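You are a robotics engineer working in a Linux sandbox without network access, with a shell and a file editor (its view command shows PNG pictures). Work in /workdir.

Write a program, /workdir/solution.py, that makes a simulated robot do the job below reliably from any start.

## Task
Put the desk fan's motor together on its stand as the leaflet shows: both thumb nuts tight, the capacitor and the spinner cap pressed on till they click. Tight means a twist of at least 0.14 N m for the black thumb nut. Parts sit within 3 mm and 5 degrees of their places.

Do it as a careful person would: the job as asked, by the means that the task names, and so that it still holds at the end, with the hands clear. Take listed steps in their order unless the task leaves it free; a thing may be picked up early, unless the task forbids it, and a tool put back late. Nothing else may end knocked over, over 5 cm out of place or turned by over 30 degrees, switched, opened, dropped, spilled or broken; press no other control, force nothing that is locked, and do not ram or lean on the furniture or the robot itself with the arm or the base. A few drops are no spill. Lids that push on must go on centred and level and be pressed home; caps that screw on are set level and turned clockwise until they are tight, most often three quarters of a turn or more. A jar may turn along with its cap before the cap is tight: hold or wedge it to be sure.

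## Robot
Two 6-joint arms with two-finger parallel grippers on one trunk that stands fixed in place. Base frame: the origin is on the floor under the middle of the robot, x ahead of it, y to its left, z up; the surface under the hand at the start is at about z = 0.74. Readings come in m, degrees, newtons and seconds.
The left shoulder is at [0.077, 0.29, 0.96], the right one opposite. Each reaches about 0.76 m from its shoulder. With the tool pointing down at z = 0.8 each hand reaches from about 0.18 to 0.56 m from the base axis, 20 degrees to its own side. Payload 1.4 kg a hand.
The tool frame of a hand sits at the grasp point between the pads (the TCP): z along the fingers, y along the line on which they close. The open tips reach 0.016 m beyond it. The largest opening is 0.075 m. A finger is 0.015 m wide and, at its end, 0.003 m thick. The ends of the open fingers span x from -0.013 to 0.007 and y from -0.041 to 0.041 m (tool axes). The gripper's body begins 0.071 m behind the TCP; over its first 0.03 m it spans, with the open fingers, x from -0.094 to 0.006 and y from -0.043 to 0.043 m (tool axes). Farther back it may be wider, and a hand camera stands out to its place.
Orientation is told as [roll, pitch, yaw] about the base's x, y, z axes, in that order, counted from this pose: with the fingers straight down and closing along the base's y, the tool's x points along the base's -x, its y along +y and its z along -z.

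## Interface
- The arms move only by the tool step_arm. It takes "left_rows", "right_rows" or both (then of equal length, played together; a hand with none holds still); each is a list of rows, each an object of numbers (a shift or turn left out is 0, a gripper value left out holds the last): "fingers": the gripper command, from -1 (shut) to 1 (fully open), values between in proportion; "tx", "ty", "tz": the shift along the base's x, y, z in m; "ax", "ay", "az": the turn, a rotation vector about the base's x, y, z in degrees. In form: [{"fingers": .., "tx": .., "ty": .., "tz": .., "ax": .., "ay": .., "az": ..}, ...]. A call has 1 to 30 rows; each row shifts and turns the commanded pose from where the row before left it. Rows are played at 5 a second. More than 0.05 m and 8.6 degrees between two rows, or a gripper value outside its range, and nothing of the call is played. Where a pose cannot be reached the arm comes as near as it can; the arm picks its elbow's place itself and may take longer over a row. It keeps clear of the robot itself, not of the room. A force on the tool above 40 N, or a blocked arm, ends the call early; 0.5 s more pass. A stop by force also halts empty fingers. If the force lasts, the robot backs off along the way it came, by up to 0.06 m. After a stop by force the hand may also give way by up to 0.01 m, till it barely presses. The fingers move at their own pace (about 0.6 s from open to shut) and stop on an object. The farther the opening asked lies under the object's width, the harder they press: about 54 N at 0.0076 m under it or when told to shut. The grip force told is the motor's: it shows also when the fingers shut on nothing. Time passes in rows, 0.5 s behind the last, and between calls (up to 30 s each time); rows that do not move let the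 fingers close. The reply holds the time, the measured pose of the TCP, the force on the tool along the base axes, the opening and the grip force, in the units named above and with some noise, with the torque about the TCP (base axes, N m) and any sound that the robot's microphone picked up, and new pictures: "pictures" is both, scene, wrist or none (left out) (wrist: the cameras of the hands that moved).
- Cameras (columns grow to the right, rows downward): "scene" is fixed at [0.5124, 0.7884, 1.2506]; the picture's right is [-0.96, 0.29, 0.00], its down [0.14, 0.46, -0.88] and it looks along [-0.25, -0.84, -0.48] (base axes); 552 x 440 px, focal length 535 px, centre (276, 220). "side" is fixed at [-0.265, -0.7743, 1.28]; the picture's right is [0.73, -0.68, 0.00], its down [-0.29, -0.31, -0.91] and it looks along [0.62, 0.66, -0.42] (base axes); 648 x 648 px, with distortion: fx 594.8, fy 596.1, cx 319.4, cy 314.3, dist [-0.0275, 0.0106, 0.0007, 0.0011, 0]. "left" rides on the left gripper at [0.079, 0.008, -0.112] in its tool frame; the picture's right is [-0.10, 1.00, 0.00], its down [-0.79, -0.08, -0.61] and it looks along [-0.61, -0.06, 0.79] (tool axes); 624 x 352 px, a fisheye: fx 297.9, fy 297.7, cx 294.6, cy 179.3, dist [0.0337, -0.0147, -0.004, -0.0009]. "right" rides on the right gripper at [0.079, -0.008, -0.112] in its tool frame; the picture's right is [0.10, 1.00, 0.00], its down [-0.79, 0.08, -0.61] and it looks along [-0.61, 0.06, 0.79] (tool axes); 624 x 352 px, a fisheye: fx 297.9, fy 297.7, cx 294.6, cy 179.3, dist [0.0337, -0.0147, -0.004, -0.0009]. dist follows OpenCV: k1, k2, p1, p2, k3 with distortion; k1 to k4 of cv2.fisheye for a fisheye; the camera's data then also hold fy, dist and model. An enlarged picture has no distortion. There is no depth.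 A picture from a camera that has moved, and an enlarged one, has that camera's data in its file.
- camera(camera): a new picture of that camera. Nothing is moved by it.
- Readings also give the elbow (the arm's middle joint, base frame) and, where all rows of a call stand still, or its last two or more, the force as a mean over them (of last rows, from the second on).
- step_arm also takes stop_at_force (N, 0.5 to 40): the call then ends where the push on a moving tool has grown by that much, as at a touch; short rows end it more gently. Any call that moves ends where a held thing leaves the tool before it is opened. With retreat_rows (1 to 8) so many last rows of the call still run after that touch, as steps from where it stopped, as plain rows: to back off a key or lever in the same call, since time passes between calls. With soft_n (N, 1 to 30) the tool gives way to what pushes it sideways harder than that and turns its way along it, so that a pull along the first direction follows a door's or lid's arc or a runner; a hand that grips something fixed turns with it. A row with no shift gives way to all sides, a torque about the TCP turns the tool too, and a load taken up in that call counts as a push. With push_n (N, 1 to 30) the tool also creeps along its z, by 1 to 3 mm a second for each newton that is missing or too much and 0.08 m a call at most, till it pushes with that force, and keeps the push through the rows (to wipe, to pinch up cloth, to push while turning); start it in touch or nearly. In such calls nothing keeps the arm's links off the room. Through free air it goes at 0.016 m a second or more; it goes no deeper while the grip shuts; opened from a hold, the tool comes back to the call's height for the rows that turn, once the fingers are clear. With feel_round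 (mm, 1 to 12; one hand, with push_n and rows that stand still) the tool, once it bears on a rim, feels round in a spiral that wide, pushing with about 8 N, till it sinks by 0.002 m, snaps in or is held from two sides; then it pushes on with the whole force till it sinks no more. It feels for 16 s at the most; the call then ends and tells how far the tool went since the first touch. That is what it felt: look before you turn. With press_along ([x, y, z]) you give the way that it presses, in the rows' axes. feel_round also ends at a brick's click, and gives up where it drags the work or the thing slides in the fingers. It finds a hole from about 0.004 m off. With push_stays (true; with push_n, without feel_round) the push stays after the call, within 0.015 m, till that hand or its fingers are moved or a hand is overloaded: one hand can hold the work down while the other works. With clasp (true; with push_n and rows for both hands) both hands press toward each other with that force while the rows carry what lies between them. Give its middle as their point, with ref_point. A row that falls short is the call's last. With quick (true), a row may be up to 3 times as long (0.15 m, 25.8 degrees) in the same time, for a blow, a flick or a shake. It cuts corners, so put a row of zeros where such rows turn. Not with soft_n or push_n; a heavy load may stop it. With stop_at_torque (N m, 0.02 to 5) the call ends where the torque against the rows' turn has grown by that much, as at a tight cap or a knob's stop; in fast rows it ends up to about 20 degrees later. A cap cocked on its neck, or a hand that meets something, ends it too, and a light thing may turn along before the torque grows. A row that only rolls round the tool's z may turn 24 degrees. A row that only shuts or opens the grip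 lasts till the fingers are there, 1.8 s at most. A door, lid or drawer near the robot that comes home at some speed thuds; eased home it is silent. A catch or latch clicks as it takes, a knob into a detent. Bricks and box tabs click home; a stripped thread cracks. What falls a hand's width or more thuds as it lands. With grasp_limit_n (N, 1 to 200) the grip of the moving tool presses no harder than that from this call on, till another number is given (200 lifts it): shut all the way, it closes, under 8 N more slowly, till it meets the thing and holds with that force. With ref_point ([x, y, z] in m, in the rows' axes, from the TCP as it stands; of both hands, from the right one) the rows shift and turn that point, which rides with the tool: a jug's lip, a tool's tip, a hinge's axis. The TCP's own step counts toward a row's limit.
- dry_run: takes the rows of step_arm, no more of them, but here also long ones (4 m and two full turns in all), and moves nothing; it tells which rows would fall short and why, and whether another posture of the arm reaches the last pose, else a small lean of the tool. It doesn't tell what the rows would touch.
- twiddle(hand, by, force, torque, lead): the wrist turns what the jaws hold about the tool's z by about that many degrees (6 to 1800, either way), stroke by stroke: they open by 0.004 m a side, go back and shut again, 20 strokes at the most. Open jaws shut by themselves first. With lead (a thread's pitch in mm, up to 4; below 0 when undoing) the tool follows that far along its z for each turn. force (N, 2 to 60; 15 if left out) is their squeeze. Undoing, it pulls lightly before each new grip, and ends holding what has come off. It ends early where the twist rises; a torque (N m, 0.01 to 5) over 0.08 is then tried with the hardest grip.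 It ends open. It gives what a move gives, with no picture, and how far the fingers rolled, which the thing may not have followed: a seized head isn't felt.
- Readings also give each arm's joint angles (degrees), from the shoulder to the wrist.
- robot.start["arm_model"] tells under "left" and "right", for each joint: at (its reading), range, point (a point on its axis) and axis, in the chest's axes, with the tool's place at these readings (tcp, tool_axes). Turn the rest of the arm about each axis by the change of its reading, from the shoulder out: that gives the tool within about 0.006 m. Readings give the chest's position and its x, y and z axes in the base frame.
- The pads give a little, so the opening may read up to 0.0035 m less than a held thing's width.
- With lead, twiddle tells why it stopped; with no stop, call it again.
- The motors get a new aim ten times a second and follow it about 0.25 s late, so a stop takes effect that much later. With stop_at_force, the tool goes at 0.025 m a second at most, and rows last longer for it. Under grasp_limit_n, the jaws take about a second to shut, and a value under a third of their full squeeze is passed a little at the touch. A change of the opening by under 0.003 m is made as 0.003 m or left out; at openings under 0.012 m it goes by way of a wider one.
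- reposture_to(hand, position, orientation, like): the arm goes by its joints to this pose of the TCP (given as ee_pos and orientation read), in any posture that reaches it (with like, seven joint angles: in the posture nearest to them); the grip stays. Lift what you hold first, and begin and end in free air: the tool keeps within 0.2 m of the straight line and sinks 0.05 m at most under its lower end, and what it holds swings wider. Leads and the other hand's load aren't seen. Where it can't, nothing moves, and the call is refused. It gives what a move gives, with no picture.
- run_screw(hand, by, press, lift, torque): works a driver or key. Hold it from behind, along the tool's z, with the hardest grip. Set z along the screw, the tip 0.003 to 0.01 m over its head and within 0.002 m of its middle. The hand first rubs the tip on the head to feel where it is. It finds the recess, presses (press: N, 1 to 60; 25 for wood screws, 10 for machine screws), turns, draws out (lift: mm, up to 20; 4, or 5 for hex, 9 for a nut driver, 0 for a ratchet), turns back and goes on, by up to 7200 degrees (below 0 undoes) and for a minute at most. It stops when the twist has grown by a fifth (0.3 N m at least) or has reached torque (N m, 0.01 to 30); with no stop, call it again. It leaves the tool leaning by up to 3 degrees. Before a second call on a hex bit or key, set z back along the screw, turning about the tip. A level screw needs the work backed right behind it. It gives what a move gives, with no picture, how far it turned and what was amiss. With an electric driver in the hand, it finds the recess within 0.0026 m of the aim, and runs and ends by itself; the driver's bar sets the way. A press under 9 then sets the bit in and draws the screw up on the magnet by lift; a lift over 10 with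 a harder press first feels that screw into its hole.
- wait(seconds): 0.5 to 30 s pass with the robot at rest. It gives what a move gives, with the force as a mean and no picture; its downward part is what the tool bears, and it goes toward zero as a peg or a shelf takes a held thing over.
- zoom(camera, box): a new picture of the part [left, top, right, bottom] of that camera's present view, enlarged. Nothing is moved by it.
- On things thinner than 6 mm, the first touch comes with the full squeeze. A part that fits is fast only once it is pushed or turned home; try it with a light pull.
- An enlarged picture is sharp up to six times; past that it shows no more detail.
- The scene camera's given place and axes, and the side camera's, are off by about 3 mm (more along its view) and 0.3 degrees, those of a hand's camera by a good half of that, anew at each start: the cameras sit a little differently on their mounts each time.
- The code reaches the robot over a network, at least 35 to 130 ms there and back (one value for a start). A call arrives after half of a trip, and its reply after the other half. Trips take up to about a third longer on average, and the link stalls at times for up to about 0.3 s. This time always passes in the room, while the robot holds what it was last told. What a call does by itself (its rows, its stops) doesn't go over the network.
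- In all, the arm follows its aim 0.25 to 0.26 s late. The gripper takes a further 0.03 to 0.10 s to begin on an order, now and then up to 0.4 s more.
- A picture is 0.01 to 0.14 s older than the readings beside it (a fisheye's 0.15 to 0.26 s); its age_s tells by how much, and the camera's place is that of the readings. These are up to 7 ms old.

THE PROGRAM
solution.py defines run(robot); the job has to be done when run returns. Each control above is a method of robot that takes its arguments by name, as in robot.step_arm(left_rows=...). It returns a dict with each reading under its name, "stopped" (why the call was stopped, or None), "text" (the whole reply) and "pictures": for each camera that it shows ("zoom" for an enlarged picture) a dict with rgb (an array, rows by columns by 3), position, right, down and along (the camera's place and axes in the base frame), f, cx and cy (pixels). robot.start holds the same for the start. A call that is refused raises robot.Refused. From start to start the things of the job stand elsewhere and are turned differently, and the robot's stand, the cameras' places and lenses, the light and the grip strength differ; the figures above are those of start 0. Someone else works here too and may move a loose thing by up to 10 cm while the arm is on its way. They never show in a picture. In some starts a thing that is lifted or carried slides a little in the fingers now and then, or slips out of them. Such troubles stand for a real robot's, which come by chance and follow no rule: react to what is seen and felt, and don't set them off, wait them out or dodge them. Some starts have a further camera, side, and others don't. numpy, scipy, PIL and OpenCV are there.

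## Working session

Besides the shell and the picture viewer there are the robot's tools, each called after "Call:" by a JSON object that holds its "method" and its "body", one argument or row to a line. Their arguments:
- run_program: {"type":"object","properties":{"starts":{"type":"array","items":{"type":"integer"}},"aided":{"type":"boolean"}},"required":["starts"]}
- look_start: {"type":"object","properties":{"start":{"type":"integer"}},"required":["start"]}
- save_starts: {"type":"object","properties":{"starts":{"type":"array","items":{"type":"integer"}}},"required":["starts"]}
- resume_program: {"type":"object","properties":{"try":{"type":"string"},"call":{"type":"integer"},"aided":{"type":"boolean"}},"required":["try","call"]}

Start 0 reads:
time_s: 0.0
left_ee_pos: [0.3031, 0.1393, 0.985]
left_orientation: [-0.8, -0.6, -0.1]
left_force: [0.8, -0.2, 0.4]
left_moment: [-0.02, 0.03, 0.0]
left_finger_gap: 0.0751
left_grasp_force: 0.1
left_joint angles: [29.0, 11.6, 0.0, 90.6, 76.9, 89.6, 28.9]
left_elbow: [0.1241, 0.265, 1.2191]
right_ee_pos: [0.3088, -0.135, 0.9869]
right_orientation: [0.4, -1.2, 0.2]
right_force: [1.2, -0.6, 0.0]
right_moment: [0.02, -0.01, 0.01]
right_finger_gap: 0.0751
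right_grasp_force: 0.1
right_joint angles: [29.5, 12.9, 0.0, 88.5, 77.4, 90.2, 29.4]
right_elbow: [0.129, -0.261, 1.2171]
chest position: [-0.0001, 0.0001, 0.9599]
chest axes: [[1.0, 0.0004, 0.0], [-0.0004, 1.0, 0.0], [0.0, 0.0, 1.0]]
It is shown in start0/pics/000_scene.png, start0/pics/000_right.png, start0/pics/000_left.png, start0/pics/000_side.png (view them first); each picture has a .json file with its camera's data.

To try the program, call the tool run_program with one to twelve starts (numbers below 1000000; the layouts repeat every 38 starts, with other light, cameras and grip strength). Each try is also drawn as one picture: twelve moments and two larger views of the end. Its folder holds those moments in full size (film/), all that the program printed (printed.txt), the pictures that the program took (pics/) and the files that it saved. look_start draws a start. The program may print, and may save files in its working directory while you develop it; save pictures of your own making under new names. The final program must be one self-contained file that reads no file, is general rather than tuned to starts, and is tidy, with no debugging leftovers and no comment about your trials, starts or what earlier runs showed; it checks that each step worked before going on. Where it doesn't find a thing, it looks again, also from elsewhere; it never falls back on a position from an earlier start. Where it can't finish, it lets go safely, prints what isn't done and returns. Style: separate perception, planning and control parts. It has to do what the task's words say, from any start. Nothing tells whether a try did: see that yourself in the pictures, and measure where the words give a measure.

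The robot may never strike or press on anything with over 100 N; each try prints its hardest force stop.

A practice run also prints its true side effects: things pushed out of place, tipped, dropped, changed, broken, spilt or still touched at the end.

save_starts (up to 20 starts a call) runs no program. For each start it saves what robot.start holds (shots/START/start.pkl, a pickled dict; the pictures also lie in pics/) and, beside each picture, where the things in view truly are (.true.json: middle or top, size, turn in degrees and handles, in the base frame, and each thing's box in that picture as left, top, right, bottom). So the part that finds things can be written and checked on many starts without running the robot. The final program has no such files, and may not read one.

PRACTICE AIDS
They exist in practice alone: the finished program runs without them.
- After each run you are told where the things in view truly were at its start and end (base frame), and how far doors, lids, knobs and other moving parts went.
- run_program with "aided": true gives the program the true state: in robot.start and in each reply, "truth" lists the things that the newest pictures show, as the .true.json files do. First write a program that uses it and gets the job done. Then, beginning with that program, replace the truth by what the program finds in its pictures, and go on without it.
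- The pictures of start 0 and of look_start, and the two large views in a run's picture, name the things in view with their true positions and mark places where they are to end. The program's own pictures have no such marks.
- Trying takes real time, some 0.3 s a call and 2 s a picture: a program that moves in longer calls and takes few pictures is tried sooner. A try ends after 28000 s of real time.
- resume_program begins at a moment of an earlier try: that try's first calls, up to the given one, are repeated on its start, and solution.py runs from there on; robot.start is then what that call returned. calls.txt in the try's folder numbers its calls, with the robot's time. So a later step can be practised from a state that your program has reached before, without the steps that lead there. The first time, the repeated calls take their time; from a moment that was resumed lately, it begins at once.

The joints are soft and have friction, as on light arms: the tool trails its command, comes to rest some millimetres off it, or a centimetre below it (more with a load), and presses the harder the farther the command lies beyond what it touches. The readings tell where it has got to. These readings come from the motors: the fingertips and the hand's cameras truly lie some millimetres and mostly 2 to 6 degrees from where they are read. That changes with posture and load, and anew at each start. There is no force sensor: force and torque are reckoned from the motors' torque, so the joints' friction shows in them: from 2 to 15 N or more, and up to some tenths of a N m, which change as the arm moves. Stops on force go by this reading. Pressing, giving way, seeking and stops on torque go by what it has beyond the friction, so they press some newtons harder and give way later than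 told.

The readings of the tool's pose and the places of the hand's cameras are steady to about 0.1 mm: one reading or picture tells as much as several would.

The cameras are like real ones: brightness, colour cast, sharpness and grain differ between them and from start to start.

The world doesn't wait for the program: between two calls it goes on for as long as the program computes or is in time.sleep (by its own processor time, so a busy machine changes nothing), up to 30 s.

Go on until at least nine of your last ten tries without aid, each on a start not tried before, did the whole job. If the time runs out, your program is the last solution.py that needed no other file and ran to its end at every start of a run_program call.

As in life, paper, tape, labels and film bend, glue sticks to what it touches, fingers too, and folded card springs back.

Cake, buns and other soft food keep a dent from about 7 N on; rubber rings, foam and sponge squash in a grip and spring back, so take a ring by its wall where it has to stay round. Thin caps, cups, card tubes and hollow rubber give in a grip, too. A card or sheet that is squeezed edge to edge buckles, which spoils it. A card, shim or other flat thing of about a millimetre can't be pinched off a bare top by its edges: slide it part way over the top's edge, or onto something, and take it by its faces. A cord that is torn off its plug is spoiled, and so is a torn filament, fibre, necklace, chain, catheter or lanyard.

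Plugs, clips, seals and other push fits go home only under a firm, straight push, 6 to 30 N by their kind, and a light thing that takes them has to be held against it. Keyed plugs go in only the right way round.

```bash
cd /workdir && ls -laR . | head -60 && nproc && free -g && python3 -V && pip list 2>/dev/null | head -80
```

```text
.:
total 16
drwxr-xr-x  4 agent agent 4096 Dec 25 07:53 .
drwxr-xr-x 22 root  root  4096 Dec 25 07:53 ..
drwxr-xr-x  2 agent agent 4096 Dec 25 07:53 pics
drwxr-xr-x  3 agent agent 4096 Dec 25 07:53 start0

./pics:
total 8
drwxr-xr-x 2 agent agent 4096 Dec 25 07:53 .
drwxr-xr-x 4 agent agent 4096 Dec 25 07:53 ..

./start0:
total 12
drwxr-xr-x 3 agent agent 4096 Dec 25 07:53 .
drwxr-xr-x 4 agent agent 4096 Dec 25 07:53 ..
drwxr-xr-x 2 agent agent 4096 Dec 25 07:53 pics

./start0/pics:
total 1668
drwxr-xr-x 2 agent agent   4096 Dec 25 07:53 .
drwxr-xr-x 3 agent agent   4096 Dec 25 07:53 ..
-rw-r--r-- 1 agent agent    277 Jan  1  1970 000_left.json
-rw-r--r-- 1 agent agent 316557 Jan  1  1970 000_left.png
-rw-r--r-- 1 agent agent    274 Jan  1  1970 000_right.json
-rw-r--r-- 1 agent agent 376026 Jan  1  1970 000_right.png
-rw-r--r-- 1 agent agent    196 Jan  1  1970 000_scene.json
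-rw-r--r-- 1 agent agent 352511 Jan  1  1970 000_scene.png
-rw-r--r-- 1 agent agent    274 Jan  1  1970 000_side.json
-rw-r--r-- 1 agent agent 629001 Jan  1  1970 000_side.png
2
               total        used        free      shared  buff/cache   available
Mem:               3           0           3           0           0           3
Swap:              0           0           0
Python 3.13.15
```

View /workdir/start0/pics/000_scene.png

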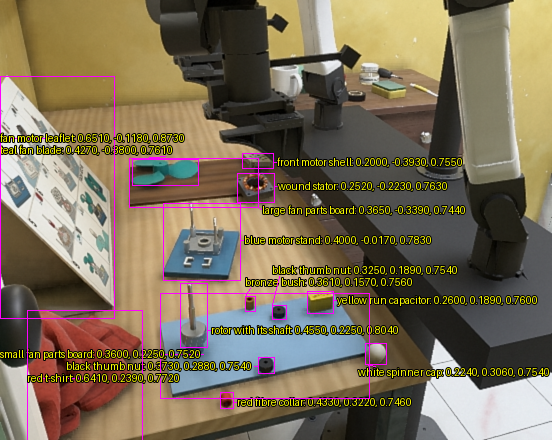

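View /workdir/start0/pics/000_right.png

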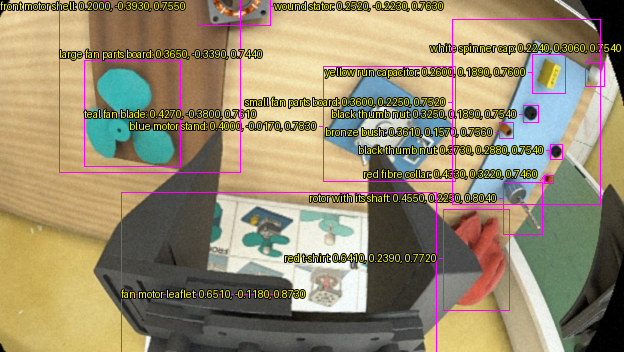

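View /workdir/start0/pics/000_left.png

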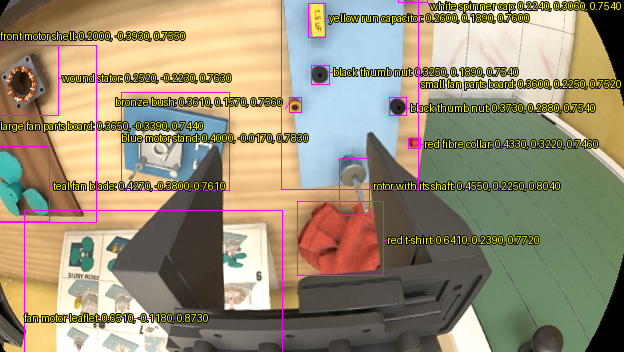

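View /workdir/start0/pics/000_side.png

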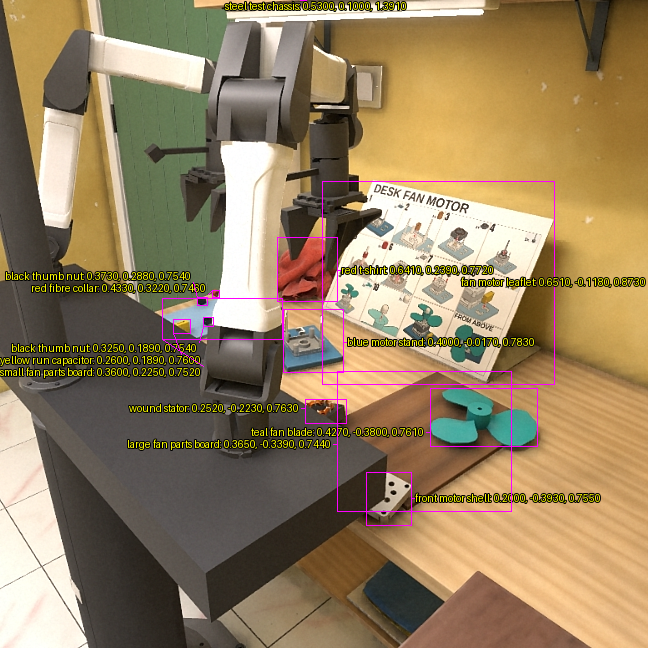

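Call:
{"method": "save_starts", "body": {
  "starts": [0,1,2,3,4,5,6,7,8,9,10,11,12,13,14,15,16,17,18,19]
}}

```text
shots/0: start.pkl, pics/000_scene.true.json, pics/000_right.true.json, pics/000_left.true.json, pics/000_side.true.json
shots/1: start.pkl, pics/000_scene.true.json, pics/000_right.true.json, pics/000_left.true.json, pics/000_side.true.json
shots/2: start.pkl, pics/000_scene.true.json, pics/000_right.true.json, pics/000_left.true.json, pics/000_side.true.json
shots/3: start.pkl, pics/000_scene.true.json, pics/000_right.true.json, pics/000_left.true.json, pics/000_side.true.json
shots/4: start.pkl, pics/000_scene.true.json, pics/000_right.true.json, pics/000_left.true.json, pics/000_side.true.json
shots/5: start.pkl, pics/000_scene.true.json, pics/000_right.true.json, pics/000_left.true.json, pics/000_side.true.json
shots/6: start.pkl, pics/000_scene.true.json, pics/000_right.true.json, pics/000_left.true.json, pics/000_side.true.json
shots/7: start.pkl, pics/000_scene.true.json, pics/000_right.true.json, pics/000_left.true.json, pics/000_side.true.json
shots/8: start.pkl, pics/000_scene.true.json, pics/000_right.true.json, pics/000_left.true.json, pics/000_side.true.json
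shots/9: start.pkl, pics/000_scene.true.json, pics/000_right.true.json, pics/000_left.true.json, pics/000_side.true.json
shots/10: start.pkl, pics/000_scene.true.json, pics/000_right.true.json, pics/000_left.true.json, pics/000_side.true.json
shots/11: start.pkl, pics/000_scene.true.json, pics/000_right.true.json, pics/000_left.true.json, pics/000_side.true.json
shots/12: start.pkl, pics/000_scene.true.json, pics/000_right.true.json, pics/000_left.true.json, pics/000_side.true.json
shots/13: start.pkl, pics/000_scene.true.json, pics/000_right.true.json, pics/000_left.true.json, pics/000_side.true.json
shots/14: start.pkl, pics/000_scene.true.json, pics/000_right.true.json, pics/000_left.true.json, pics/000_side.true.json
shots/15: start.pkl, pics/000_scene.true.json, pics/000_right.true.json, pics/000_left.true.json, pics/000_side.true.json
shots/16: start.pkl, pics/000_scene.true.json, pics/000_right.true.json, pics/000_left.true.json, pics/000_side.true.json
shots/17: start.pkl, pics/000_scene.true.json, pics/000_right.true.json, pics/000_left.true.json, pics/000_side.true.json
shots/18: start.pkl, pics/000_scene.true.json, pics/000_right.true.json, pics/000_left.true.json, pics/000_side.true.json
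shots/19: start.pkl, pics/000_scene.true.json, pics/000_right.true.json, pics/000_left.true.json, pics/000_side.true.json
```

```bash
cd /workdir && ls -la shots/0 shots/0/pics; cat shots/0/pics/000_scene.true.json; echo; python3 -c "
import pickle
d=pickle.load(open('shots/0/start.pkl','rb'))
for k,v in d.items():
    if k=='pictures':
        for c,p in v.items(): print(c,{a:(b if a!='rgb' else b.shape) for a,b in p.items()})
    else: print(k,':',v)
"
```

```text
shots/0:
total 3248
drwxr-xr-x  3 agent agent    4096 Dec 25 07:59 .
drwxr-xr-x 22 agent agent    4096 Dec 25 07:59 ..
drwxr-xr-x  2 agent agent    4096 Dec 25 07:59 pics
-rw-r--r--  1 agent agent 3311559 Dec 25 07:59 start.pkl

shots/0/pics:
total 1652
drwxr-xr-x 2 agent agent   4096 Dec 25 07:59 .
drwxr-xr-x 3 agent agent   4096 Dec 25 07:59 ..
-rw-r--r-- 1 agent agent    277 Jan  1  1970 000_left.json
-rw-r--r-- 1 agent agent 295513 Jan  1  1970 000_left.png
-rw-r--r-- 1 agent agent   2993 Jan  1  1970 000_left.true.json
-rw-r--r-- 1 agent agent    274 Jan  1  1970 000_right.json
-rw-r--r-- 1 agent agent 367755 Jan  1  1970 000_right.png
-rw-r--r-- 1 agent agent   3001 Jan  1  1970 000_right.true.json
-rw-r--r-- 1 agent agent    196 Jan  1  1970 000_scene.json
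-rw-r--r-- 1 agent agent 336391 Jan  1  1970 000_scene.png
-rw-r--r-- 1 agent agent   3009 Jan  1  1970 000_scene.true.json
-rw-r--r-- 1 agent agent    274 Jan  1  1970 000_side.json
-rw-r--r-- 1 agent agent 640127 Jan  1  1970 000_side.png
-rw-r--r-- 1 agent agent   2954 Jan  1  1970 000_side.true.json
{"time_s": 0.0, "things": [{"name": "blue motor stand", "centre": [0.4, -0.017, 0.783], "size": [0.145, 0.11, 0.086], "yaw": 69.0, "tilt": 0, "foot_top_z": [0.74, 0.826], "box": [163, 203, 240, 280]}, {"name": "bronze bush", "centre": [0.361, 0.157, 0.756], "size": [0.014, 0.014, 0.016], "yaw": 90.0, "tilt": 0, "foot_top_z": [0.748, 0.764], "box": [245, 296, 255, 311]}, {"name": "wound stator", "centre": [0.252, -0.223, 0.763], "size": [0.062, 0.062, 0.034], "yaw": 100.0, "tilt": 15, "foot_top_z": [0.737, 0.79], "box": [237, 173, 274, 202]}, {"name": "rotor with its shaft", "centre": [0.455, 0.225, 0.804], "size": [0.034, 0.034, 0.105], "yaw": -90.0, "tilt": 0, "foot_top_z": [0.752, 0.857], "box": [180, 283, 207, 347]}, {"name": "red fibre collar", "centre": [0.433, 0.322, 0.746], "size": [0.014, 0.014, 0.011], "yaw": -2.0, "tilt": 90, "foot_top_z": [0.737, 0.756], "box": [220, 392, 233, 408]}, {"name": "front motor shell", "centre": [0.2, -0.393, 0.755], "size": [0.062, 0.062, 0.021], "yaw": -174.0, "tilt": 9, "foot_top_z": [0.74, 0.77], "box": [242, 153, 273, 168]}, {"name": "teal fan blade", "centre": [0.427, -0.38, 0.761], "size": [0.153, 0.158, 0.026], "yaw": 163.0, "tilt": 0, "foot_top_z": [0.748, 0.774], "box": [132, 159, 198, 185]}, {"name": "black thumb nut", "centre": [0.373, 0.288, 0.754], "size": [0.02, 0.02, 0.013], "yaw": 81.0, "tilt": 0, "foot_top_z": [0.748, 0.761], "box": [258, 357, 274, 373]}, {"name": "black thumb nut", "centre": [0.325, 0.189, 0.754],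 "size": [0.02, 0.02, 0.013], "yaw": -90.0, "tilt": 0, "foot_top_z": [0.748, 0.761], "box": [272, 305, 286, 319]}, {"name": "yellow run capacitor", "centre": [0.26, 0.189, 0.76], "size": [0.014, 0.036, 0.025], "yaw": -90.0, "tilt": 0, "foot_top_z": [0.748, 0.773], "box": [307, 291, 333, 313]}, {"name": "white spinner cap", "centre": [0.224, 0.306, 0.754], "size": [0.024, 0.024, 0.021], "yaw": 163.0, "tilt": 27, "foot_top_z": [0.738, 0.771], "box": [365, 343, 386, 364]}, {"name": "small fan parts board", "centre": [0.36, 0.225, 0.752], "size": [0.14, 0.27, 0.024], "yaw": -90.0, "tilt": 0, "foot_top_z": [0.74, 0.764], "box": [160, 293, 369, 398]}, {"name": "large fan parts board", "centre": [0.365, -0.339, 0.744], "size": [0.2, 0.29, 0.008], "yaw": -94.0, "tilt": 0, "foot_top_z": [0.74, 0.748], "box": [129, 158, 258, 207]}, {"name": "fan motor leaflet", "centre": [0.651, -0.118, 0.873], "size": [0.42, 0.193, 0.265], "yaw": -91.0, "tilt": 0, "foot_top_z": [0.74, 1.005], "box": [0, 76, 114, 318]}, {"name": "red t-shirt", "centre": [0.641, 0.239, 0.772], "corners": [[0.523, 0.192, 0.748], [0.597, 0.14, 0.742], [0.741, 0.31, 0.743], [0.692, 0.34, 0.744]], "top_z": 0.851, "own_corners": [[0.637, 0.318, 0.741], [0.645, 0.246, 0.741], [0.543, 0.19, 0.741], [0.718, 0.294, 0.741]], "lies_open": 0.2, "neck": [0.619, 0.155, 0.745], "box": [27, 310, 142, 440]}, {"name": "steel test chassis", "centre": [0.53, 0.1, 1.391], "size": [0.3, 0.15, 0.062], "yaw": -90.0, "tilt": 0, "foot_top_z": [1.36, 1.422]}]}
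stopped : None
text : time_s: 0.0
left_ee_pos: [0.3031, 0.1393, 0.985]
left_orientation: [-0.8, -0.6, -0.1]
left_force: [0.8, -0.2, 0.4]
left_moment: [-0.02, 0.03, 0.0]
left_finger_gap: 0.0751
left_grasp_force: 0.1
left_joint angles: [29.0, 11.6, 0.0, 90.6, 76.9, 89.6, 28.9]
left_elbow: [0.1241, 0.265, 1.2191]
right_ee_pos: [0.3088, -0.135, 0.9869]
right_orientation: [0.4, -1.2, 0.2]
right_force: [1.2, -0.6, 0.0]
right_moment: [0.02, -0.01, 0.01]
right_finger_gap: 0.0751
right_grasp_force: 0.1
right_joint angles: [29.5, 12.9, 0.0, 88.5, 77.4, 90.2, 29.4]
right_elbow: [0.129, -0.261, 1.2171]
chest position: [-0.0001, 0.0001, 0.9599]
chest axes: [[1.0, 0.0004, 0.0], [-0.0004, 1.0, 0.0], [0.0, 0.0, 1.0]]
time_s : 0.0
left_ee_pos : [0.3031, 0.1393, 0.985]
left_orientation : [-0.8, -0.6, -0.1]
left_force : [0.8, -0.2, 0.4]
left_moment : [-0.02, 0.03, 0.0]
left_finger_gap : 0.0751
left_grasp_force : 0.1
left_joint angles : [29.0, 11.6, 0.0, 90.6, 76.9, 89.6, 28.9]
left_elbow : [0.1241, 0.265, 1.2191]
right_ee_pos : [0.3088, -0.135, 0.9869]
right_orientation : [0.4, -1.2, 0.2]
right_force : [1.2, -0.6, 0.0]
right_moment : [0.02, -0.01, 0.01]
right_finger_gap : 0.0751
right_grasp_force : 0.1
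right_joint angles : [29.5, 12.9, 0.0, 88.5, 77.4, 90.2, 29.4]
right_elbow : [0.129, -0.261, 1.2171]
chest position : [-0.0001, 0.0001, 0.9599]
chest axes : [[1.0, 0.0004, 0.0], [-0.0004, 1.0, 0.0], [0.0, 0.0, 1.0]]
scene {'position': array([0.5124, 0.7884, 1.2506]), 'right': array([-0.9577,  0.2877,  0.    ]), 'down': array([ 0.1376,  0.4583, -0.8781]), 'along': array([-0.2526, -0.841 , -0.4785]), 'f': 534.6, 'cx': 276.0, 'cy': 220.0, 'age_s': 0.08, 'rgb': (440, 552, 3)}
right {'position': array([ 0.2282, -0.1442,  1.097 ]), 'right': array([-0.1009,  0.9949,  0.0052]), 'down': array([0.7726, 0.075 , 0.6304]), 'along': array([ 0.6268,  0.0676, -0.7763]), 'f': 297.9, 'cx': 294.6, 'cy': 179.3, 'fy': 297.7, 'dist': array([ 0.0337, -0.0147, -0.004 , -0.0009]), 'model': 'fisheye', 'age_s': 0.201, 'rgb': (352, 624, 3)}
left {'position': array([0.2222, 0.1495, 1.0967]), 'right': array([ 0.0983,  0.9951, -0.0135]), 'down': array([ 0.7793, -0.0685,  0.6229]), 'along': array([ 0.6189, -0.0718, -0.7822]), 'f': 297.9, 'cx': 294.6, 'cy': 179.3, 'fy': 297.7, 'dist': array([ 0.0337, -0.0147, -0.004 , -0.0009]), 'model': 'fisheye', 'age_s': 0.213, 'rgb': (352, 624, 3)}
side {'position': array([-0.265 , -0.7743,  1.28  ]), 'right': array([ 0.7319, -0.6814,  0.    ]), 'down': array([-0.2854, -0.3065, -0.9081]), 'along': array([ 0.6188,  0.6646, -0.4188]), 'f': 594.8, 'cx': 319.4, 'cy': 314.3, 'fy': 596.1, 'dist': array([-0.0275,  0.0106,  0.0007,  0.0011,  0.    ]), 'model': 'radial', 'age_s': 0.07, 'rgb': (648, 648, 3)}
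arm_model : {'left': {'at': [29.02, 11.59, 0.0, 90.57, 76.9, 89.57, 28.91], 'range': [[-148.0, 173.0], [-88.0, 118.0], [0.0, 0.0], [2.0, 175.0], [-88.0, 88.0], [2.0, 178.0], [-118.0, 118.0]], 'point': [[0.06, 0.3, -0.0409], [0.0775, 0.2903, 0.0], [0.0775, 0.2903, 0.0], [0.1238, 0.2645, 0.2586], [0.3443, 0.1422, 0.2657], [0.3799, 0.1225, 0.1924], [0.3458, 0.1411, 0.1564]], 'axis': [[0.0, 0.0, -1.0], [0.4852, 0.8744, 0.0], [0.0, 0.0, 0.0], [0.4852, 0.8744, 0.0], [0.4852, 0.8744, 0.0], [0.8743, -0.4851, 0.0166], [-0.0108, 0.0146, 0.9998]], 'slides': [False, False, False, False, False, False, False], 'tcp': [0.3032, 0.1393, 0.025], 'tool_axes': [[-0.9999, 0.0019, -0.0109], [0.0021, 0.9999, -0.0146], [0.0108, -0.0146, -0.9998]]}, 'right': {'at': [29.51, 12.85, 0.0, 88.51, 77.36, 90.22, 29.36], 'range': [[-148.0, 173.0], [-88.0, 118.0], [0.0, 0.0], [2.0, 175.0], [-88.0, 88.0], [2.0, 178.0], [-118.0, 118.0]], 'point': [[0.06, -0.3, -0.0409], [0.0774, -0.2901, 0.0], [0.0774, -0.2901, 0.0], [0.1285, -0.2612, 0.2574], [0.3478, -0.137, 0.2679], [0.3836, -0.1168, 0.1948], [0.35, -0.136, 0.1587]], 'axis': [[0.0, 0.0, 1.0], [-0.4926, 0.8702, 0.0], [0.0, 0.0, 0.0], [-0.4926, 0.8702, 0.0], [-0.4926, 0.8702, 0.0], [-0.87, -0.4925, -0.0223], [0.0213, 0.0077, -0.9997]], 'slides': [False, False, False, False, False, False, False], 'tcp': [0.3088, -0.1351, 0.0268], 'tool_axes': [[-0.9998, -0.0025, -0.0213], [-0.0027, 1.0, 0.0077], [0.0213, 0.0077, -0.9997]]}}
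```

Call:
{"method": "save_starts", "body": {
  "starts": [20,21,22,23,24,25,26,27,28,29,30,31,32,33,34,35,36,37]
}}

```text
shots/20: start.pkl, pics/000_scene.true.json, pics/000_right.true.json, pics/000_left.true.json, pics/000_side.true.json
shots/21: start.pkl, pics/000_scene.true.json, pics/000_right.true.json, pics/000_left.true.json, pics/000_side.true.json
shots/22: start.pkl, pics/000_scene.true.json, pics/000_right.true.json, pics/000_left.true.json, pics/000_side.true.json
shots/23: start.pkl, pics/000_scene.true.json, pics/000_right.true.json, pics/000_left.true.json, pics/000_side.true.json
shots/24: start.pkl, pics/000_scene.true.json, pics/000_right.true.json, pics/000_left.true.json, pics/000_side.true.json
shots/25: start.pkl, pics/000_scene.true.json, pics/000_right.true.json, pics/000_left.true.json, pics/000_side.true.json
shots/26: start.pkl, pics/000_scene.true.json, pics/000_right.true.json, pics/000_left.true.json, pics/000_side.true.json
shots/27: start.pkl, pics/000_scene.true.json, pics/000_right.true.json, pics/000_left.true.json, pics/000_side.true.json
shots/28: start.pkl, pics/000_scene.true.json, pics/000_right.true.json, pics/000_left.true.json, pics/000_side.true.json
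shots/29: start.pkl, pics/000_scene.true.json, pics/000_right.true.json, pics/000_left.true.json, pics/000_side.true.json
shots/30: start.pkl, pics/000_scene.true.json, pics/000_right.true.json, pics/000_left.true.json, pics/000_side.true.json
shots/31: start.pkl, pics/000_scene.true.json, pics/000_right.true.json, pics/000_left.true.json, pics/000_side.true.json
shots/32: start.pkl, pics/000_scene.true.json, pics/000_right.true.json, pics/000_left.true.json, pics/000_side.true.json
shots/33: start.pkl, pics/000_scene.true.json, pics/000_right.true.json, pics/000_left.true.json, pics/000_side.true.json
shots/34: start.pkl, pics/000_scene.true.json, pics/000_right.true.json, pics/000_left.true.json, pics/000_side.true.json
shots/35: start.pkl, pics/000_scene.true.json, pics/000_right.true.json, pics/000_left.true.json, pics/000_side.true.json
shots/36: start.pkl, pics/000_scene.true.json, pics/000_right.true.json, pics/000_left.true.json, pics/000_side.true.json
shots/37: start.pkl, pics/000_scene.true.json, pics/000_right.true.json, pics/000_left.true.json, pics/000_side.true.json
```

```bash
cd /workdir && mkdir -p dev v && cat > dev/summ.py <<'E'
import json,glob,pickle,os
for s in range(38):
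    d=json.load(open(f'shots/{s}/pics/000_scene.true.json'))
    p=pickle.load(open(f'shots/{s}/start.pkl','rb'))
    print('==',s,list(p['pictures']),p['left_ee_pos'],p['right_ee_pos'],p['chest position'], p['pictures']['scene']['position'], p['pictures']['side']['position'] if 'side' in p['pictures'] else '')
    for t in d['things']:
        print('   ',t['name'],t.get('centre'),t.get('size'),t.get('yaw'),t.get('tilt'),t.get('foot_top_z'))
E
python3 dev/summ.py > dev/summ.txt; grep == dev/summ.txt; sed -n 1,110p dev/summ.txt
```

```text
== 0 ['scene', 'right', 'left', 'side'] [0.3031, 0.1393, 0.985] [0.3088, -0.135, 0.9869] [-0.0001, 0.0001, 0.9599] [0.5124 0.7884 1.2506] [-0.265  -0.7743  1.28  ]
== 1 ['scene', 'right', 'left', 'side'] [0.3102, 0.2864, 1.0128] [0.2705, -0.0263, 0.9838] [-0.0001, -0.0001, 0.9602] [0.5206 0.8924 1.2129] [-0.126  -0.6208  1.9488]
== 2 ['scene', 'right', 'left', 'side'] [0.2739, 0.4449, 0.9806] [0.2879, -0.1682, 0.9833] [-0.0, 0.0, 0.9601] [-0.2219  0.7438  1.2704] [0.0461 0.1742 1.8854]
== 3 ['scene', 'right', 'left', 'side'] [0.3122, 0.2434, 0.9833] [0.2973, -0.407, 0.9815] [0.0, 0.0001, 0.96] [-0.0397  0.7716  1.0875] [ 0.2251 -0.2848  1.771 ]
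== 4 ['scene', 'right', 'left', 'side'] [0.2347, 0.493, 0.9819] [0.2602, -0.0836, 1.0114] [-0.0, 0.0001, 0.96] [-0.021   1.2761  1.1391] [ 0.2327 -0.2108  1.8493]
== 5 ['scene', 'right', 'left', 'side'] [0.2912, 0.266, 0.9829] [0.2715, -0.0146, 0.9838] [-0.0, -0.0, 0.9601] [0.3192 0.9048 1.2777] [ 0.0709 -0.0303  1.8454]
== 6 ['scene', 'right', 'left', 'side'] [0.3134, 0.2349, 1.0289] [0.2662, -0.0573, 0.984] [0.0001, -0.0, 0.96] [0.5055 1.2319 1.1986] [-0.375   0.9814  1.4142]
== 7 ['scene', 'right', 'left', 'side'] [0.2297, 0.4927, 1.0201] [0.2641, -0.066, 0.9831] [0.0001, 0.0001, 0.96] [0.0548 0.9432 1.115 ] [0.196  0.3666 1.8438]
== 8 ['scene', 'right', 'left', 'side'] [0.2948, 0.4137, 1.0069] [0.3284, -0.2647, 0.9836] [0.0, -0.0001, 0.96] [0.0215 0.8385 1.2084] [-0.106   0.8459  1.8186]
== 9 ['scene', 'right', 'left', 'side'] [0.3379, 0.203, 0.9837] [0.2709, -0.0407, 0.9834] [-0.0001, -0.0001, 0.9599] [-0.0018  0.8532  1.1072] [0.4687 0.1657 1.8666]
== 10 ['scene', 'right', 'left', 'side'] [0.269, 0.4594, 0.9818] [0.3083, -0.1302, 0.9843] [0.0, -0.0001, 0.9601] [ 0.0014 -0.8744  1.1664] [0.4704 0.9213 1.1664]
== 11 ['scene', 'right', 'left', 'side'] [0.3001, 0.1489, 1.0297] [0.3073, -0.128, 1.0074] [-0.0001, -0.0001, 0.9598] [0.0052 0.6919 1.232 ] [ 0.1633 -0.2421  1.8087]
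== 12 ['scene', 'right', 'left', 'side'] [0.3514, 0.2375, 0.9835] [0.2688, -0.0409, 0.9843] [-0.0, 0.0001, 0.96] [0.0242 0.8333 1.211 ] [-0.0806 -0.2627  2.1462]
== 13 ['scene', 'right', 'left', 'side'] [0.2513, 0.476, 0.9813] [0.2477, -0.1112, 1.0236] [-0.0001, 0.0, 0.9603] [0.5811 0.9049 1.3169] [ 0.2294 -0.1981  1.8514]
== 14 ['scene', 'right', 'left', 'side'] [0.2693, 0.4575, 0.9826] [0.2555, -0.0984, 1.0097] [0.0, -0.0001, 0.9599] [-0.015  -0.8717  1.0754] [ 0.1539 -0.2578  1.8393]
== 15 ['scene', 'right', 'left', 'side'] [0.289, 0.4238, 1.0083] [0.3053, -0.2501, 0.9828] [0.0, 0.0001, 0.9599] [-0.1865  0.7586  1.2329] [0.0698 0.1452 1.9093]
== 16 ['scene', 'right', 'left', 'side'] [0.2791, 0.4405, 1.0115] [0.2928, -0.1588, 0.9834] [0.0001, 0.0, 0.9599] [-0.0135  0.793   1.239 ] [ 0.1661 -0.0159  1.8727]
== 17 ['scene', 'right', 'left', 'side'] [0.3367, 0.2089, 0.9832] [0.2616, -0.0775, 0.9835] [-0.0, -0.0001, 0.9602] [ 0.0747 -0.8067  1.2738] [ 0.3202 -0.2654  1.7947]
== 18 ['scene', 'right', 'left', 'side'] [0.2283, 0.5012, 0.9812] [0.2657, -0.0587, 0.9839] [-0.0001, -0.0001, 0.96] [0.5019 0.9573 1.2314] [ 0.2169 -0.2056  1.8093]
== 19 ['scene', 'right', 'left', 'side'] [0.3169, 0.236, 1.0286] [0.2699, -0.0477, 0.9834] [0.0, -0.0003, 0.96] [ 0.0536 -0.7614  1.2131] [ 0.3216 -0.0962  1.8073]
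== 20 ['scene', 'right', 'left', 'side'] [0.2986, 0.2581, 0.9832] [0.268, -0.0526, 0.9836] [0.0001, 0.0001, 0.9599] [0.0135 0.0043 1.483 ] [0.1594 0.8048 1.4821]
== 21 ['scene', 'right', 'left', 'side'] [0.2429, 0.4849, 1.0059] [0.264, -0.0689, 0.9837] [0.0, 0.0, 0.9599] [0.2194 0.9688 1.1189] [ 0.0734 -0.2581  2.2139]
== 22 ['scene', 'right', 'left', 'side'] [0.2344, 0.4919, 0.9814] [0.2854, -0.4288, 0.9815] [0.0, 0.0002, 0.96] [0.2983 0.9387 1.2202] [0.4317 0.149  1.8853]
== 23 ['scene', 'right', 'left', 'side'] [0.3321, 0.2135, 0.9834] [0.2772, -0.4409, 0.9807] [-0.0001, -0.0002, 0.9602] [-0.0287  0.7291  1.1634] [0.3696 0.3713 2.1448]
== 24 ['scene', 'right', 'left', 'side'] [0.3088, 0.1235, 1.0047] [0.2467, -0.1155, 1.0288] [-0.0001, -0.0001, 0.9601] [0.1768 0.7916 1.2363] [ 0.1755 -0.2196  1.8242]
== 25 ['scene', 'right', 'left', 'side'] [0.2119, 0.5109, 0.9837] [0.2659, -0.0633, 0.9834] [0.0001, 0.0001, 0.9601] [0.2862 0.9543 1.2807] [0.1151 0.1415 1.8265]
== 26 ['scene', 'right', 'left', 'side'] [0.2289, 0.4968, 1.0127] [0.2698, -0.0454, 0.984] [0.0002, -0.0001, 0.96] [0.0742 0.9212 1.1094] [0.1436 0.0497 1.8499]
== 27 ['scene', 'right', 'left', 'side'] [0.3065, 0.2826, 1.0297] [0.2697, -0.0457, 0.9833] [0.0, 0.0, 0.9602] [-0.0227  0.8327  1.121 ] [ 0.2164 -0.1562  1.8036]
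== 28 ['scene', 'right', 'left', 'side'] [0.2787, 0.439, 0.9795] [0.3264, -0.2239, 0.9835] [-0.0001, 0.0001, 0.96] [ 0.1559 -0.9202  1.1568] [0.083  0.0528 2.1925]
== 29 ['scene', 'right', 'left', 'side'] [0.2697, 0.4564, 0.9809] [0.3627, -0.2161, 0.9836] [0.0001, 0.0001, 0.9599] [0.4196 0.9035 1.2135] [-0.4025  0.9543  2.0629]
== 30 ['scene', 'right', 'left', 'side'] [0.2934, 0.2617, 1.0174] [0.2643, -0.0684, 1.0215] [0.0001, 0.0001, 0.96] [0.2471 0.9159 1.1681] [0.4998 0.449  2.1469]
== 31 ['scene', 'right', 'left', 'side'] [0.3106, 0.243, 0.9832] [0.269, -0.0485, 0.9835] [-0.0001, -0.0002, 0.96] [0.1537 0.8594 1.0628] [ 0.2288 -0.319   1.7486]
== 32 ['scene', 'right', 'left', 'side'] [0.2835, 0.4352, 0.9828] [0.2842, -0.1768, 1.0201] [0.0, 0.0, 0.96] [0.3053 0.9505 1.0874] [-0.0086 -0.237   2.2588]
== 33 ['scene', 'right', 'left', 'side'] [0.3508, 0.2449, 0.9832] [0.2623, -0.0762, 0.9834] [0.0001, -0.0, 0.9602] [-0.0484  0.798   1.1217] [ 0.4519 -0.328   2.1766]
== 34 ['scene', 'right', 'left', 'side'] [0.3029, 0.137, 1.0091] [0.3155, -0.1087, 0.9834] [0.0, 0.0, 0.9602] [0.0548 0.8001 1.283 ] [ 0.3314 -0.3602  1.7977]
== 35 ['scene', 'right', 'left', 'side'] [0.3133, 0.2401, 0.9831] [0.2913, -0.4154, 0.9826] [0.0, -0.0003, 0.96] [-0.0222  0.7551  1.233 ] [ 0.1026 -0.2239  1.783 ]
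== 36 ['scene', 'right', 'left', 'side'] [0.2979, 0.147, 0.9838] [0.2645, -0.0692, 0.9837] [0.0, -0.0002, 0.9599] [0.0158 1.0813 1.3168] [0.4287 0.1912 1.7911]
== 37 ['scene', 'right', 'left', 'side'] [0.2283, 0.4961, 0.9811] [0.2658, -0.0555, 0.9839] [0.0001, -0.0001, 0.96] [-0.2267  0.8104  1.1494] [0.178  0.1923 1.8807]
== 0 ['scene', 'right', 'left', 'side'] [0.3031, 0.1393, 0.985] [0.3088, -0.135, 0.9869] [-0.0001, 0.0001, 0.9599] [0.5124 0.7884 1.2506] [-0.265  -0.7743  1.28  ]
    blue motor stand [0.4, -0.017, 0.783] [0.145, 0.11, 0.086] 69.0 0 [0.74, 0.826]
    bronze bush [0.361, 0.157, 0.756] [0.014, 0.014, 0.016] 90.0 0 [0.748, 0.764]
    wound stator [0.252, -0.223, 0.763] [0.062, 0.062, 0.034] 100.0 15 [0.737, 0.79]
    rotor with its shaft [0.455, 0.225, 0.804] [0.034, 0.034, 0.105] -90.0 0 [0.752, 0.857]
    red fibre collar [0.433, 0.322, 0.746] [0.014, 0.014, 0.011] -2.0 90 [0.737, 0.756]
    front motor shell [0.2, -0.393, 0.755] [0.062, 0.062, 0.021] -174.0 9 [0.74, 0.77]
    teal fan blade [0.427, -0.38, 0.761] [0.153, 0.158, 0.026] 163.0 0 [0.748, 0.774]
    black thumb nut [0.373, 0.288, 0.754] [0.02, 0.02, 0.013] 81.0 0 [0.748, 0.761]
    black thumb nut [0.325, 0.189, 0.754] [0.02, 0.02, 0.013] -90.0 0 [0.748, 0.761]
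    yellow run capacitor [0.26, 0.189, 0.76] [0.014, 0.036, 0.025] -90.0 0 [0.748, 0.773]
    white spinner cap [0.224, 0.306, 0.754] [0.024, 0.024, 0.021] 163.0 27 [0.738, 0.771]
    small fan parts board [0.36, 0.225, 0.752] [0.14, 0.27, 0.024] -90.0 0 [0.74, 0.764]
    large fan parts board [0.365, -0.339, 0.744] [0.2, 0.29, 0.008] -94.0 0 [0.74, 0.748]
    fan motor leaflet [0.651, -0.118, 0.873] [0.42, 0.193, 0.265] -91.0 0 [0.74, 1.005]
    red t-shirt [0.641, 0.239, 0.772] None None None None
    steel test chassis [0.53, 0.1, 1.391] [0.3, 0.15, 0.062] -90.0 0 [1.36, 1.422]
== 1 ['scene', 'right', 'left', 'side'] [0.3102, 0.2864, 1.0128] [0.2705, -0.0263, 0.9838] [-0.0001, -0.0001, 0.9602] [0.5206 0.8924 1.2129] [-0.126  -0.6208  1.9488]
    blue motor stand [0.416, 0.084, 0.783] [0.145, 0.11, 0.086] -57.0 0 [0.74, 0.826]
    bronze bush [0.504, 0.263, 0.756] [0.014, 0.014, 0.016] 151.0 0 [0.748, 0.764]
    wound stator [0.348, -0.124, 0.763] [0.062, 0.062, 0.034] -172.0 14 [0.738, 0.788]
    rotor with its shaft [0.476, 0.329, 0.804] [0.034, 0.034, 0.105] -87.0 0 [0.752, 0.857]
    red fibre collar [0.472, 0.408, 0.746] [0.014, 0.014, 0.011] -177.0 90 [0.737, 0.756]
    front motor shell [0.217, -0.286, 0.756] [0.062, 0.062, 0.021] -113.0 9 [0.74, 0.773]
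    teal fan blade [0.41, -0.279, 0.761] [0.153, 0.158, 0.026] 8.0 0 [0.748, 0.774]
    black thumb nut [0.372, 0.392, 0.754] [0.02, 0.02, 0.013] 28.0 0 [0.748, 0.761]
    black thumb nut [0.296, 0.317, 0.754] [0.02, 0.02, 0.013] 108.0 0 [0.748, 0.761]
    yellow run capacitor [0.283, 0.284, 0.76] [0.014, 0.036, 0.025] -87.0 0 [0.748, 0.773]
    white spinner cap [0.261, 0.425, 0.751] [0.024, 0.024, 0.021] 88.0 163 [0.736, 0.766]
    small fan parts board [0.381, 0.325, 0.752] [0.14, 0.27, 0.024] -87.0 0 [0.74, 0.764]
    large fan parts board [0.358, -0.235, 0.744] [0.2, 0.29, 0.008] -90.0 0 [0.74, 0.748]
    fan motor leaflet [0.636, 0.003, 0.873] [0.42, 0.193, 0.265] -92.0 0 [0.74, 1.005]
    red t-shirt [0.641, 0.339, 0.772] None None None None
== 2 ['scene', 'right', 'left', 'side'] [0.2739, 0.4449, 0.9806] [0.2879, -0.1682, 0.9833] [-0.0, 0.0, 0.9601] [-0.2219  0.7438  1.2704] [0.0461 0.1742 1.8854]
    blue motor stand [0.442, -0.073, 0.783] [0.145, 0.11, 0.086] 125.0 0 [0.74, 0.826]
    bronze bush [0.446, 0.213, 0.756] [0.014, 0.014, 0.016] 88.0 0 [0.748, 0.764]
    wound stator [0.316, -0.265, 0.765] [0.062, 0.062, 0.034] -88.0 0 [0.748, 0.782]
    rotor with its shaft [0.505, 0.225, 0.804] [0.034, 0.034, 0.105] -90.0 0 [0.752, 0.857]
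    red fibre collar [0.438, 0.163, 0.753] [0.014, 0.014, 0.011] -170.0 0 [0.748, 0.759]
    front motor shell [0.295, -0.396, 0.756] [0.062, 0.062, 0.021] -78.0 9 [0.74, 0.772]
    teal fan blade [0.472, -0.421, 0.759] [0.153, 0.158, 0.026] -23.0 10 [0.729, 0.789]
    black thumb nut [0.282, 0.303, 0.748] [0.02, 0.02, 0.013] -152.0 23 [0.737, 0.759]
    black thumb nut [0.352, 0.183, 0.754] [0.02, 0.02, 0.013] -1.0 0 [0.748, 0.761]
    yellow run capacitor [0.299, 0.203, 0.755] [0.014, 0.036, 0.025] -20.0 90 [0.748, 0.762]
    white spinner cap [0.288, 0.257, 0.758] [0.024, 0.024, 0.021] -15.0 0 [0.748, 0.769]
    large fan parts board [0.418, -0.311, 0.744] [0.2, 0.29, 0.008] -88.0 0 [0.74, 0.748]
    small fan parts board [0.41, 0.225, 0.752] [0.14, 0.27, 0.024] -90.0 0 [0.74, 0.764]
    fan motor leaflet [0.694, -0.101, 0.873] [0.42, 0.193, 0.265] -92.0 0 [0.74, 1.005]
== 3 ['scene', 'right', 'left', 'side'] [0.3122, 0.2434, 0.9833] [0.2973, -0.407, 0.9815] [0.0, 0.0001, 0.96] [-0.0397  0.7716  1.0875] [ 0.2251 -0.2848  1.771 ]
    blue motor stand [0.548, 0.124, 0.783] [0.145, 0.11, 0.086] -10.0 0 [0.74, 0.826]
    bronze bush [0.611, 0.285, 0.756] [0.014, 0.014, 0.016] 27.0 0 [0.748, 0.764]
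    wound stator [0.394, -0.124, 0.765] [0.062, 0.062, 0.034] 171.0 0 [0.748, 0.782]
    rotor with its shaft [0.605, 0.325, 0.804] [0.034, 0.034, 0.105] -90.0 0 [0.752, 0.857]
    red fibre collar [0.506, 0.3, 0.753] [0.014, 0.014, 0.011] -7.0 0 [0.748, 0.759]
    front motor shell [0.423, -0.291, 0.758] [0.062, 0.062, 0.021] 11.0 0 [0.748, 0.769]
    teal fan blade [0.555, -0.209, 0.761] [0.153, 0.158, 0.026] -87.0 0 [0.748, 0.774]
    black thumb nut [0.382, 0.369, 0.754] [0.02, 0.02, 0.013] 105.0 0 [0.748, 0.761]
    black thumb nut [0.439, 0.266, 0.754] [0.02, 0.02, 0.013] -79.0 0 [0.748, 0.761]
    yellow run capacitor [0.389, 0.27, 0.755] [0.014, 0.036, 0.025] -162.0 90 [0.748, 0.762]
    white spinner cap [0.485, 0.407, 0.754] [0.024, 0.024, 0.021] -128.0 24 [0.738, 0.771]
    mug [0.17, -0.61, 0.847] [0.116, 0.078, 0.095] 110.0 0 [0.8, 0.895]
    small fan parts board [0.51, 0.325, 0.752] [0.14, 0.27, 0.024] -90.0 0 [0.74, 0.764]
    large fan parts board [0.51, -0.203, 0.744] [0.2, 0.29, 0.008] -87.0 0 [0.74, 0.748]
    green water bowl [0.08, -0.73, 0.828] [0.156, 0.152, 0.056] 90.0 0 [0.8, 0.856]
== 4 ['scene', 'right', 'left', 'side'] [0.2347, 0.493, 0.9819] [0.2602, -0.0836, 1.0114] [-0.0, 0.0001, 0.96] [-0.021   1.2761  1.1391] [ 0.2327 -0.2108  1.8493]
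    blue motor stand [0.541, -0.004, 0.783] [0.145, 0.11, 0.086] -84.0 0 [0.74, 0.826]
    bronze bush [0.485, 0.289, 0.756] [0.014, 0.014, 0.016] 149.0 0 [0.748, 0.764]
    wound stator [0.4, -0.127, 0.765] [0.062, 0.062, 0.034] 79.0 0 [0.748, 0.782]
    rotor with its shaft [0.605, 0.325, 0.804] [0.034, 0.034, 0.105] -90.0 0 [0.752, 0.857]
    red fibre collar [0.575, 0.38, 0.753] [0.014, 0.014, 0.011] 79.0 0 [0.748, 0.759]
    front motor shell [0.39, -0.313, 0.756] [0.062, 0.062, 0.021] 30.0 9 [0.74, 0.772]
    teal fan blade [0.568, -0.304, 0.761] [0.153, 0.158, 0.026] -177.0 0 [0.748, 0.774]
    black thumb nut [0.5, 0.377, 0.754] [0.02, 0.02, 0.013] -17.0 0 [0.748, 0.761]
    black thumb nut [0.445, 0.243, 0.749] [0.02, 0.02, 0.013] -179.0 90 [0.736, 0.762]
    yellow run capacitor [0.399, 0.316, 0.755] [0.014, 0.036, 0.025] 10.0 90 [0.748, 0.762]
    white spinner cap [0.327, 0.398, 0.752] [0.024, 0.024, 0.021] -2.0 86 [0.735, 0.768]
    large fan parts board [0.506, -0.213, 0.744] [0.2, 0.29, 0.008] -93.0 0 [0.74, 0.748]
    small fan parts board [0.51, 0.325, 0.752] [0.14, 0.27, 0.024] -90.0 0 [0.74, 0.764]
== 5 ['scene', 'right', 'left', 'side'] [0.2912, 0.266, 0.9829] [0.2715, -0.0146, 0.9838] [-0.0, -0.0, 0.9601] [0.3192 0.9048 1.2777] [ 0.0709 -0.0303  1.8454]
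    blue motor stand [0.393, 0.109, 0.783] [0.145, 0.11, 0.086] -33.0 0 [0.74, 0.826]
    bronze bush [0.372, 0.245, 0.747] [0.014, 0.014, 0.016] -179.0 90 [0.737, 0.756]
    wound stator [0.249, -0.102, 0.762] [0.062, 0.062, 0.034] 71.0 11 [0.737, 0.786]
    rotor with its shaft [0.456, 0.329, 0.804] [0.034, 0.034, 0.105] -90.0 0 [0.752, 0.857]
    red fibre collar [0.352, 0.327, 0.753] [0.014, 0.014, 0.011] -172.0 0 [0.748, 0.759]
    front motor shell [0.21, -0.293, 0.755] [0.062, 0.062, 0.021] 89.0 9 [0.74, 0.77]
    teal fan blade [0.429, -0.26, 0.761] [0.153, 0.158, 0.026] 80.0 0 [0.748, 0.774]
    black thumb nut [0.359, 0.408, 0.749] [0.02, 0.02, 0.013] 126.0 48 [0.735, 0.763]
    black thumb nut [0.28, 0.323, 0.754] [0.02, 0.02, 0.013] -91.0 0 [0.748, 0.761]
    yellow run capacitor [0.3, 0.275, 0.755] [0.014, 0.036, 0.025] -57.0 90 [0.748, 0.762]
    white spinner cap [0.365, 0.36, 0.758] [0.024, 0.024, 0.021] 2.0 0 [0.748, 0.769]
    small fan parts board [0.361, 0.33, 0.752] [0.14, 0.27, 0.024] -90.0 0 [0.74, 0.764]
    large fan parts board [0.36, -0.22, 0.744] [0.2, 0.29, 0.008] -90.0 0 [0.74, 0.748]
    fan motor leaflet [0.648, -0.003, 0.873] [0.42, 0.193, 0.265] -90.0 0 [0.74, 1.005]
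    red t-shirt [0.641, 0.339, 0.772] None None None None
== 6 ['scene', 'right', 'left', 'side'] [0.3134, 0.2349, 1.0289] [0.2662, -0.0573, 0.984] [0.0001, -0.0, 0.96] [0.5055 1.2319 1.1986] [-0.375   0.9814  1.4142]
    blue motor stand [0.404, -0.011, 0.783] [0.145, 0.11, 0.086] 33.0 0 [0.74, 0.826]
    bronze bush [0.508, 0.298, 0.747] [0.014, 0.014, 0.016] -86.0 90 [0.737, 0.756]
    wound stator [0.264, -0.193, 0.765] [0.062, 0.062, 0.034] 164.0 0 [0.748, 0.782]
    rotor with its shaft [0.455, 0.325, 0.804] [0.034, 0.034, 0.105] -90.0 0 [0.752, 0.857]
    red fibre collar [0.463, 0.386, 0.753] [0.014, 0.014, 0.011] -12.0 0 [0.748, 0.759]
    front motor shell [0.223, -0.307, 0.755] [0.062, 0.062, 0.021] -81.0 6 [0.74, 0.77]
    teal fan blade [0.421, -0.242, 0.761] [0.153, 0.158, 0.026] 101.0 0 [0.748, 0.774]
    black thumb nut [0.34, 0.36, 0.754] [0.02, 0.02, 0.013] 146.0 0 [0.748, 0.761]
    black thumb nut [0.298, 0.317, 0.754] [0.02, 0.02, 0.013] -122.0 0 [0.748, 0.761]
    yellow run capacitor [0.205, 0.296, 0.751] [0.014, 0.036, 0.025] 162.0 90 [0.74, 0.762]
    white spinner cap [0.281, 0.379, 0.758] [0.024, 0.024, 0.021] 162.0 0 [0.748, 0.769]
    large fan parts board [0.36, -0.22, 0.744] [0.2, 0.29, 0.008] -90.0 0 [0.74, 0.748]
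    small fan parts board [0.36, 0.325, 0.752] [0.14, 0.27, 0.024] -90.0 0 [0.74, 0.764]
    fan motor leaflet [0.644, 0.004, 0.873] [0.42, 0.193, 0.265] -88.0 0 [0.74, 1.005]
    red t-shirt [0.641, 0.339, 0.772] None None None None
```

```bash
cd /workdir && cat > solution.py <<'E'
import numpy as np, time
from PIL import Image
def run(robot):
    print([k for k in dir(robot) if not k.startswith('__')])
    for i,b in enumerate([[320,175,560,390],[350,190,450,290],[440,200,550,310],[325,260,435,370],[410,280,520,390],[270,290,360,380]]):
        r=robot.zoom(camera='side',box=b)
        p=r['pictures']['zoom']
        print({k:(v if k!='rgb' else v.shape) for k,v in p.items()}, r['text'])
    r=robot.zoom(camera='left',box=[110,80,240,200])
    p=r['pictures']['zoom']
    print({k:(v if k!='rgb' else v.shape) for k,v in p.items()}, r['text'])
    r=robot.zoom(camera='scene',box=[150,190,250,290])
    p=r['pictures']['zoom']
    print({k:(v if k!='rgb' else v.shape) for k,v in p.items()}, r['text'])
    r=robot.zoom(camera='scene',box=[150,270,390,420])
    p=r['pictures']['zoom']
    print({k:(v if k!='rgb' else v.shape) for k,v in p.items()}, r['text'])
E
```

```text
(no output)
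```

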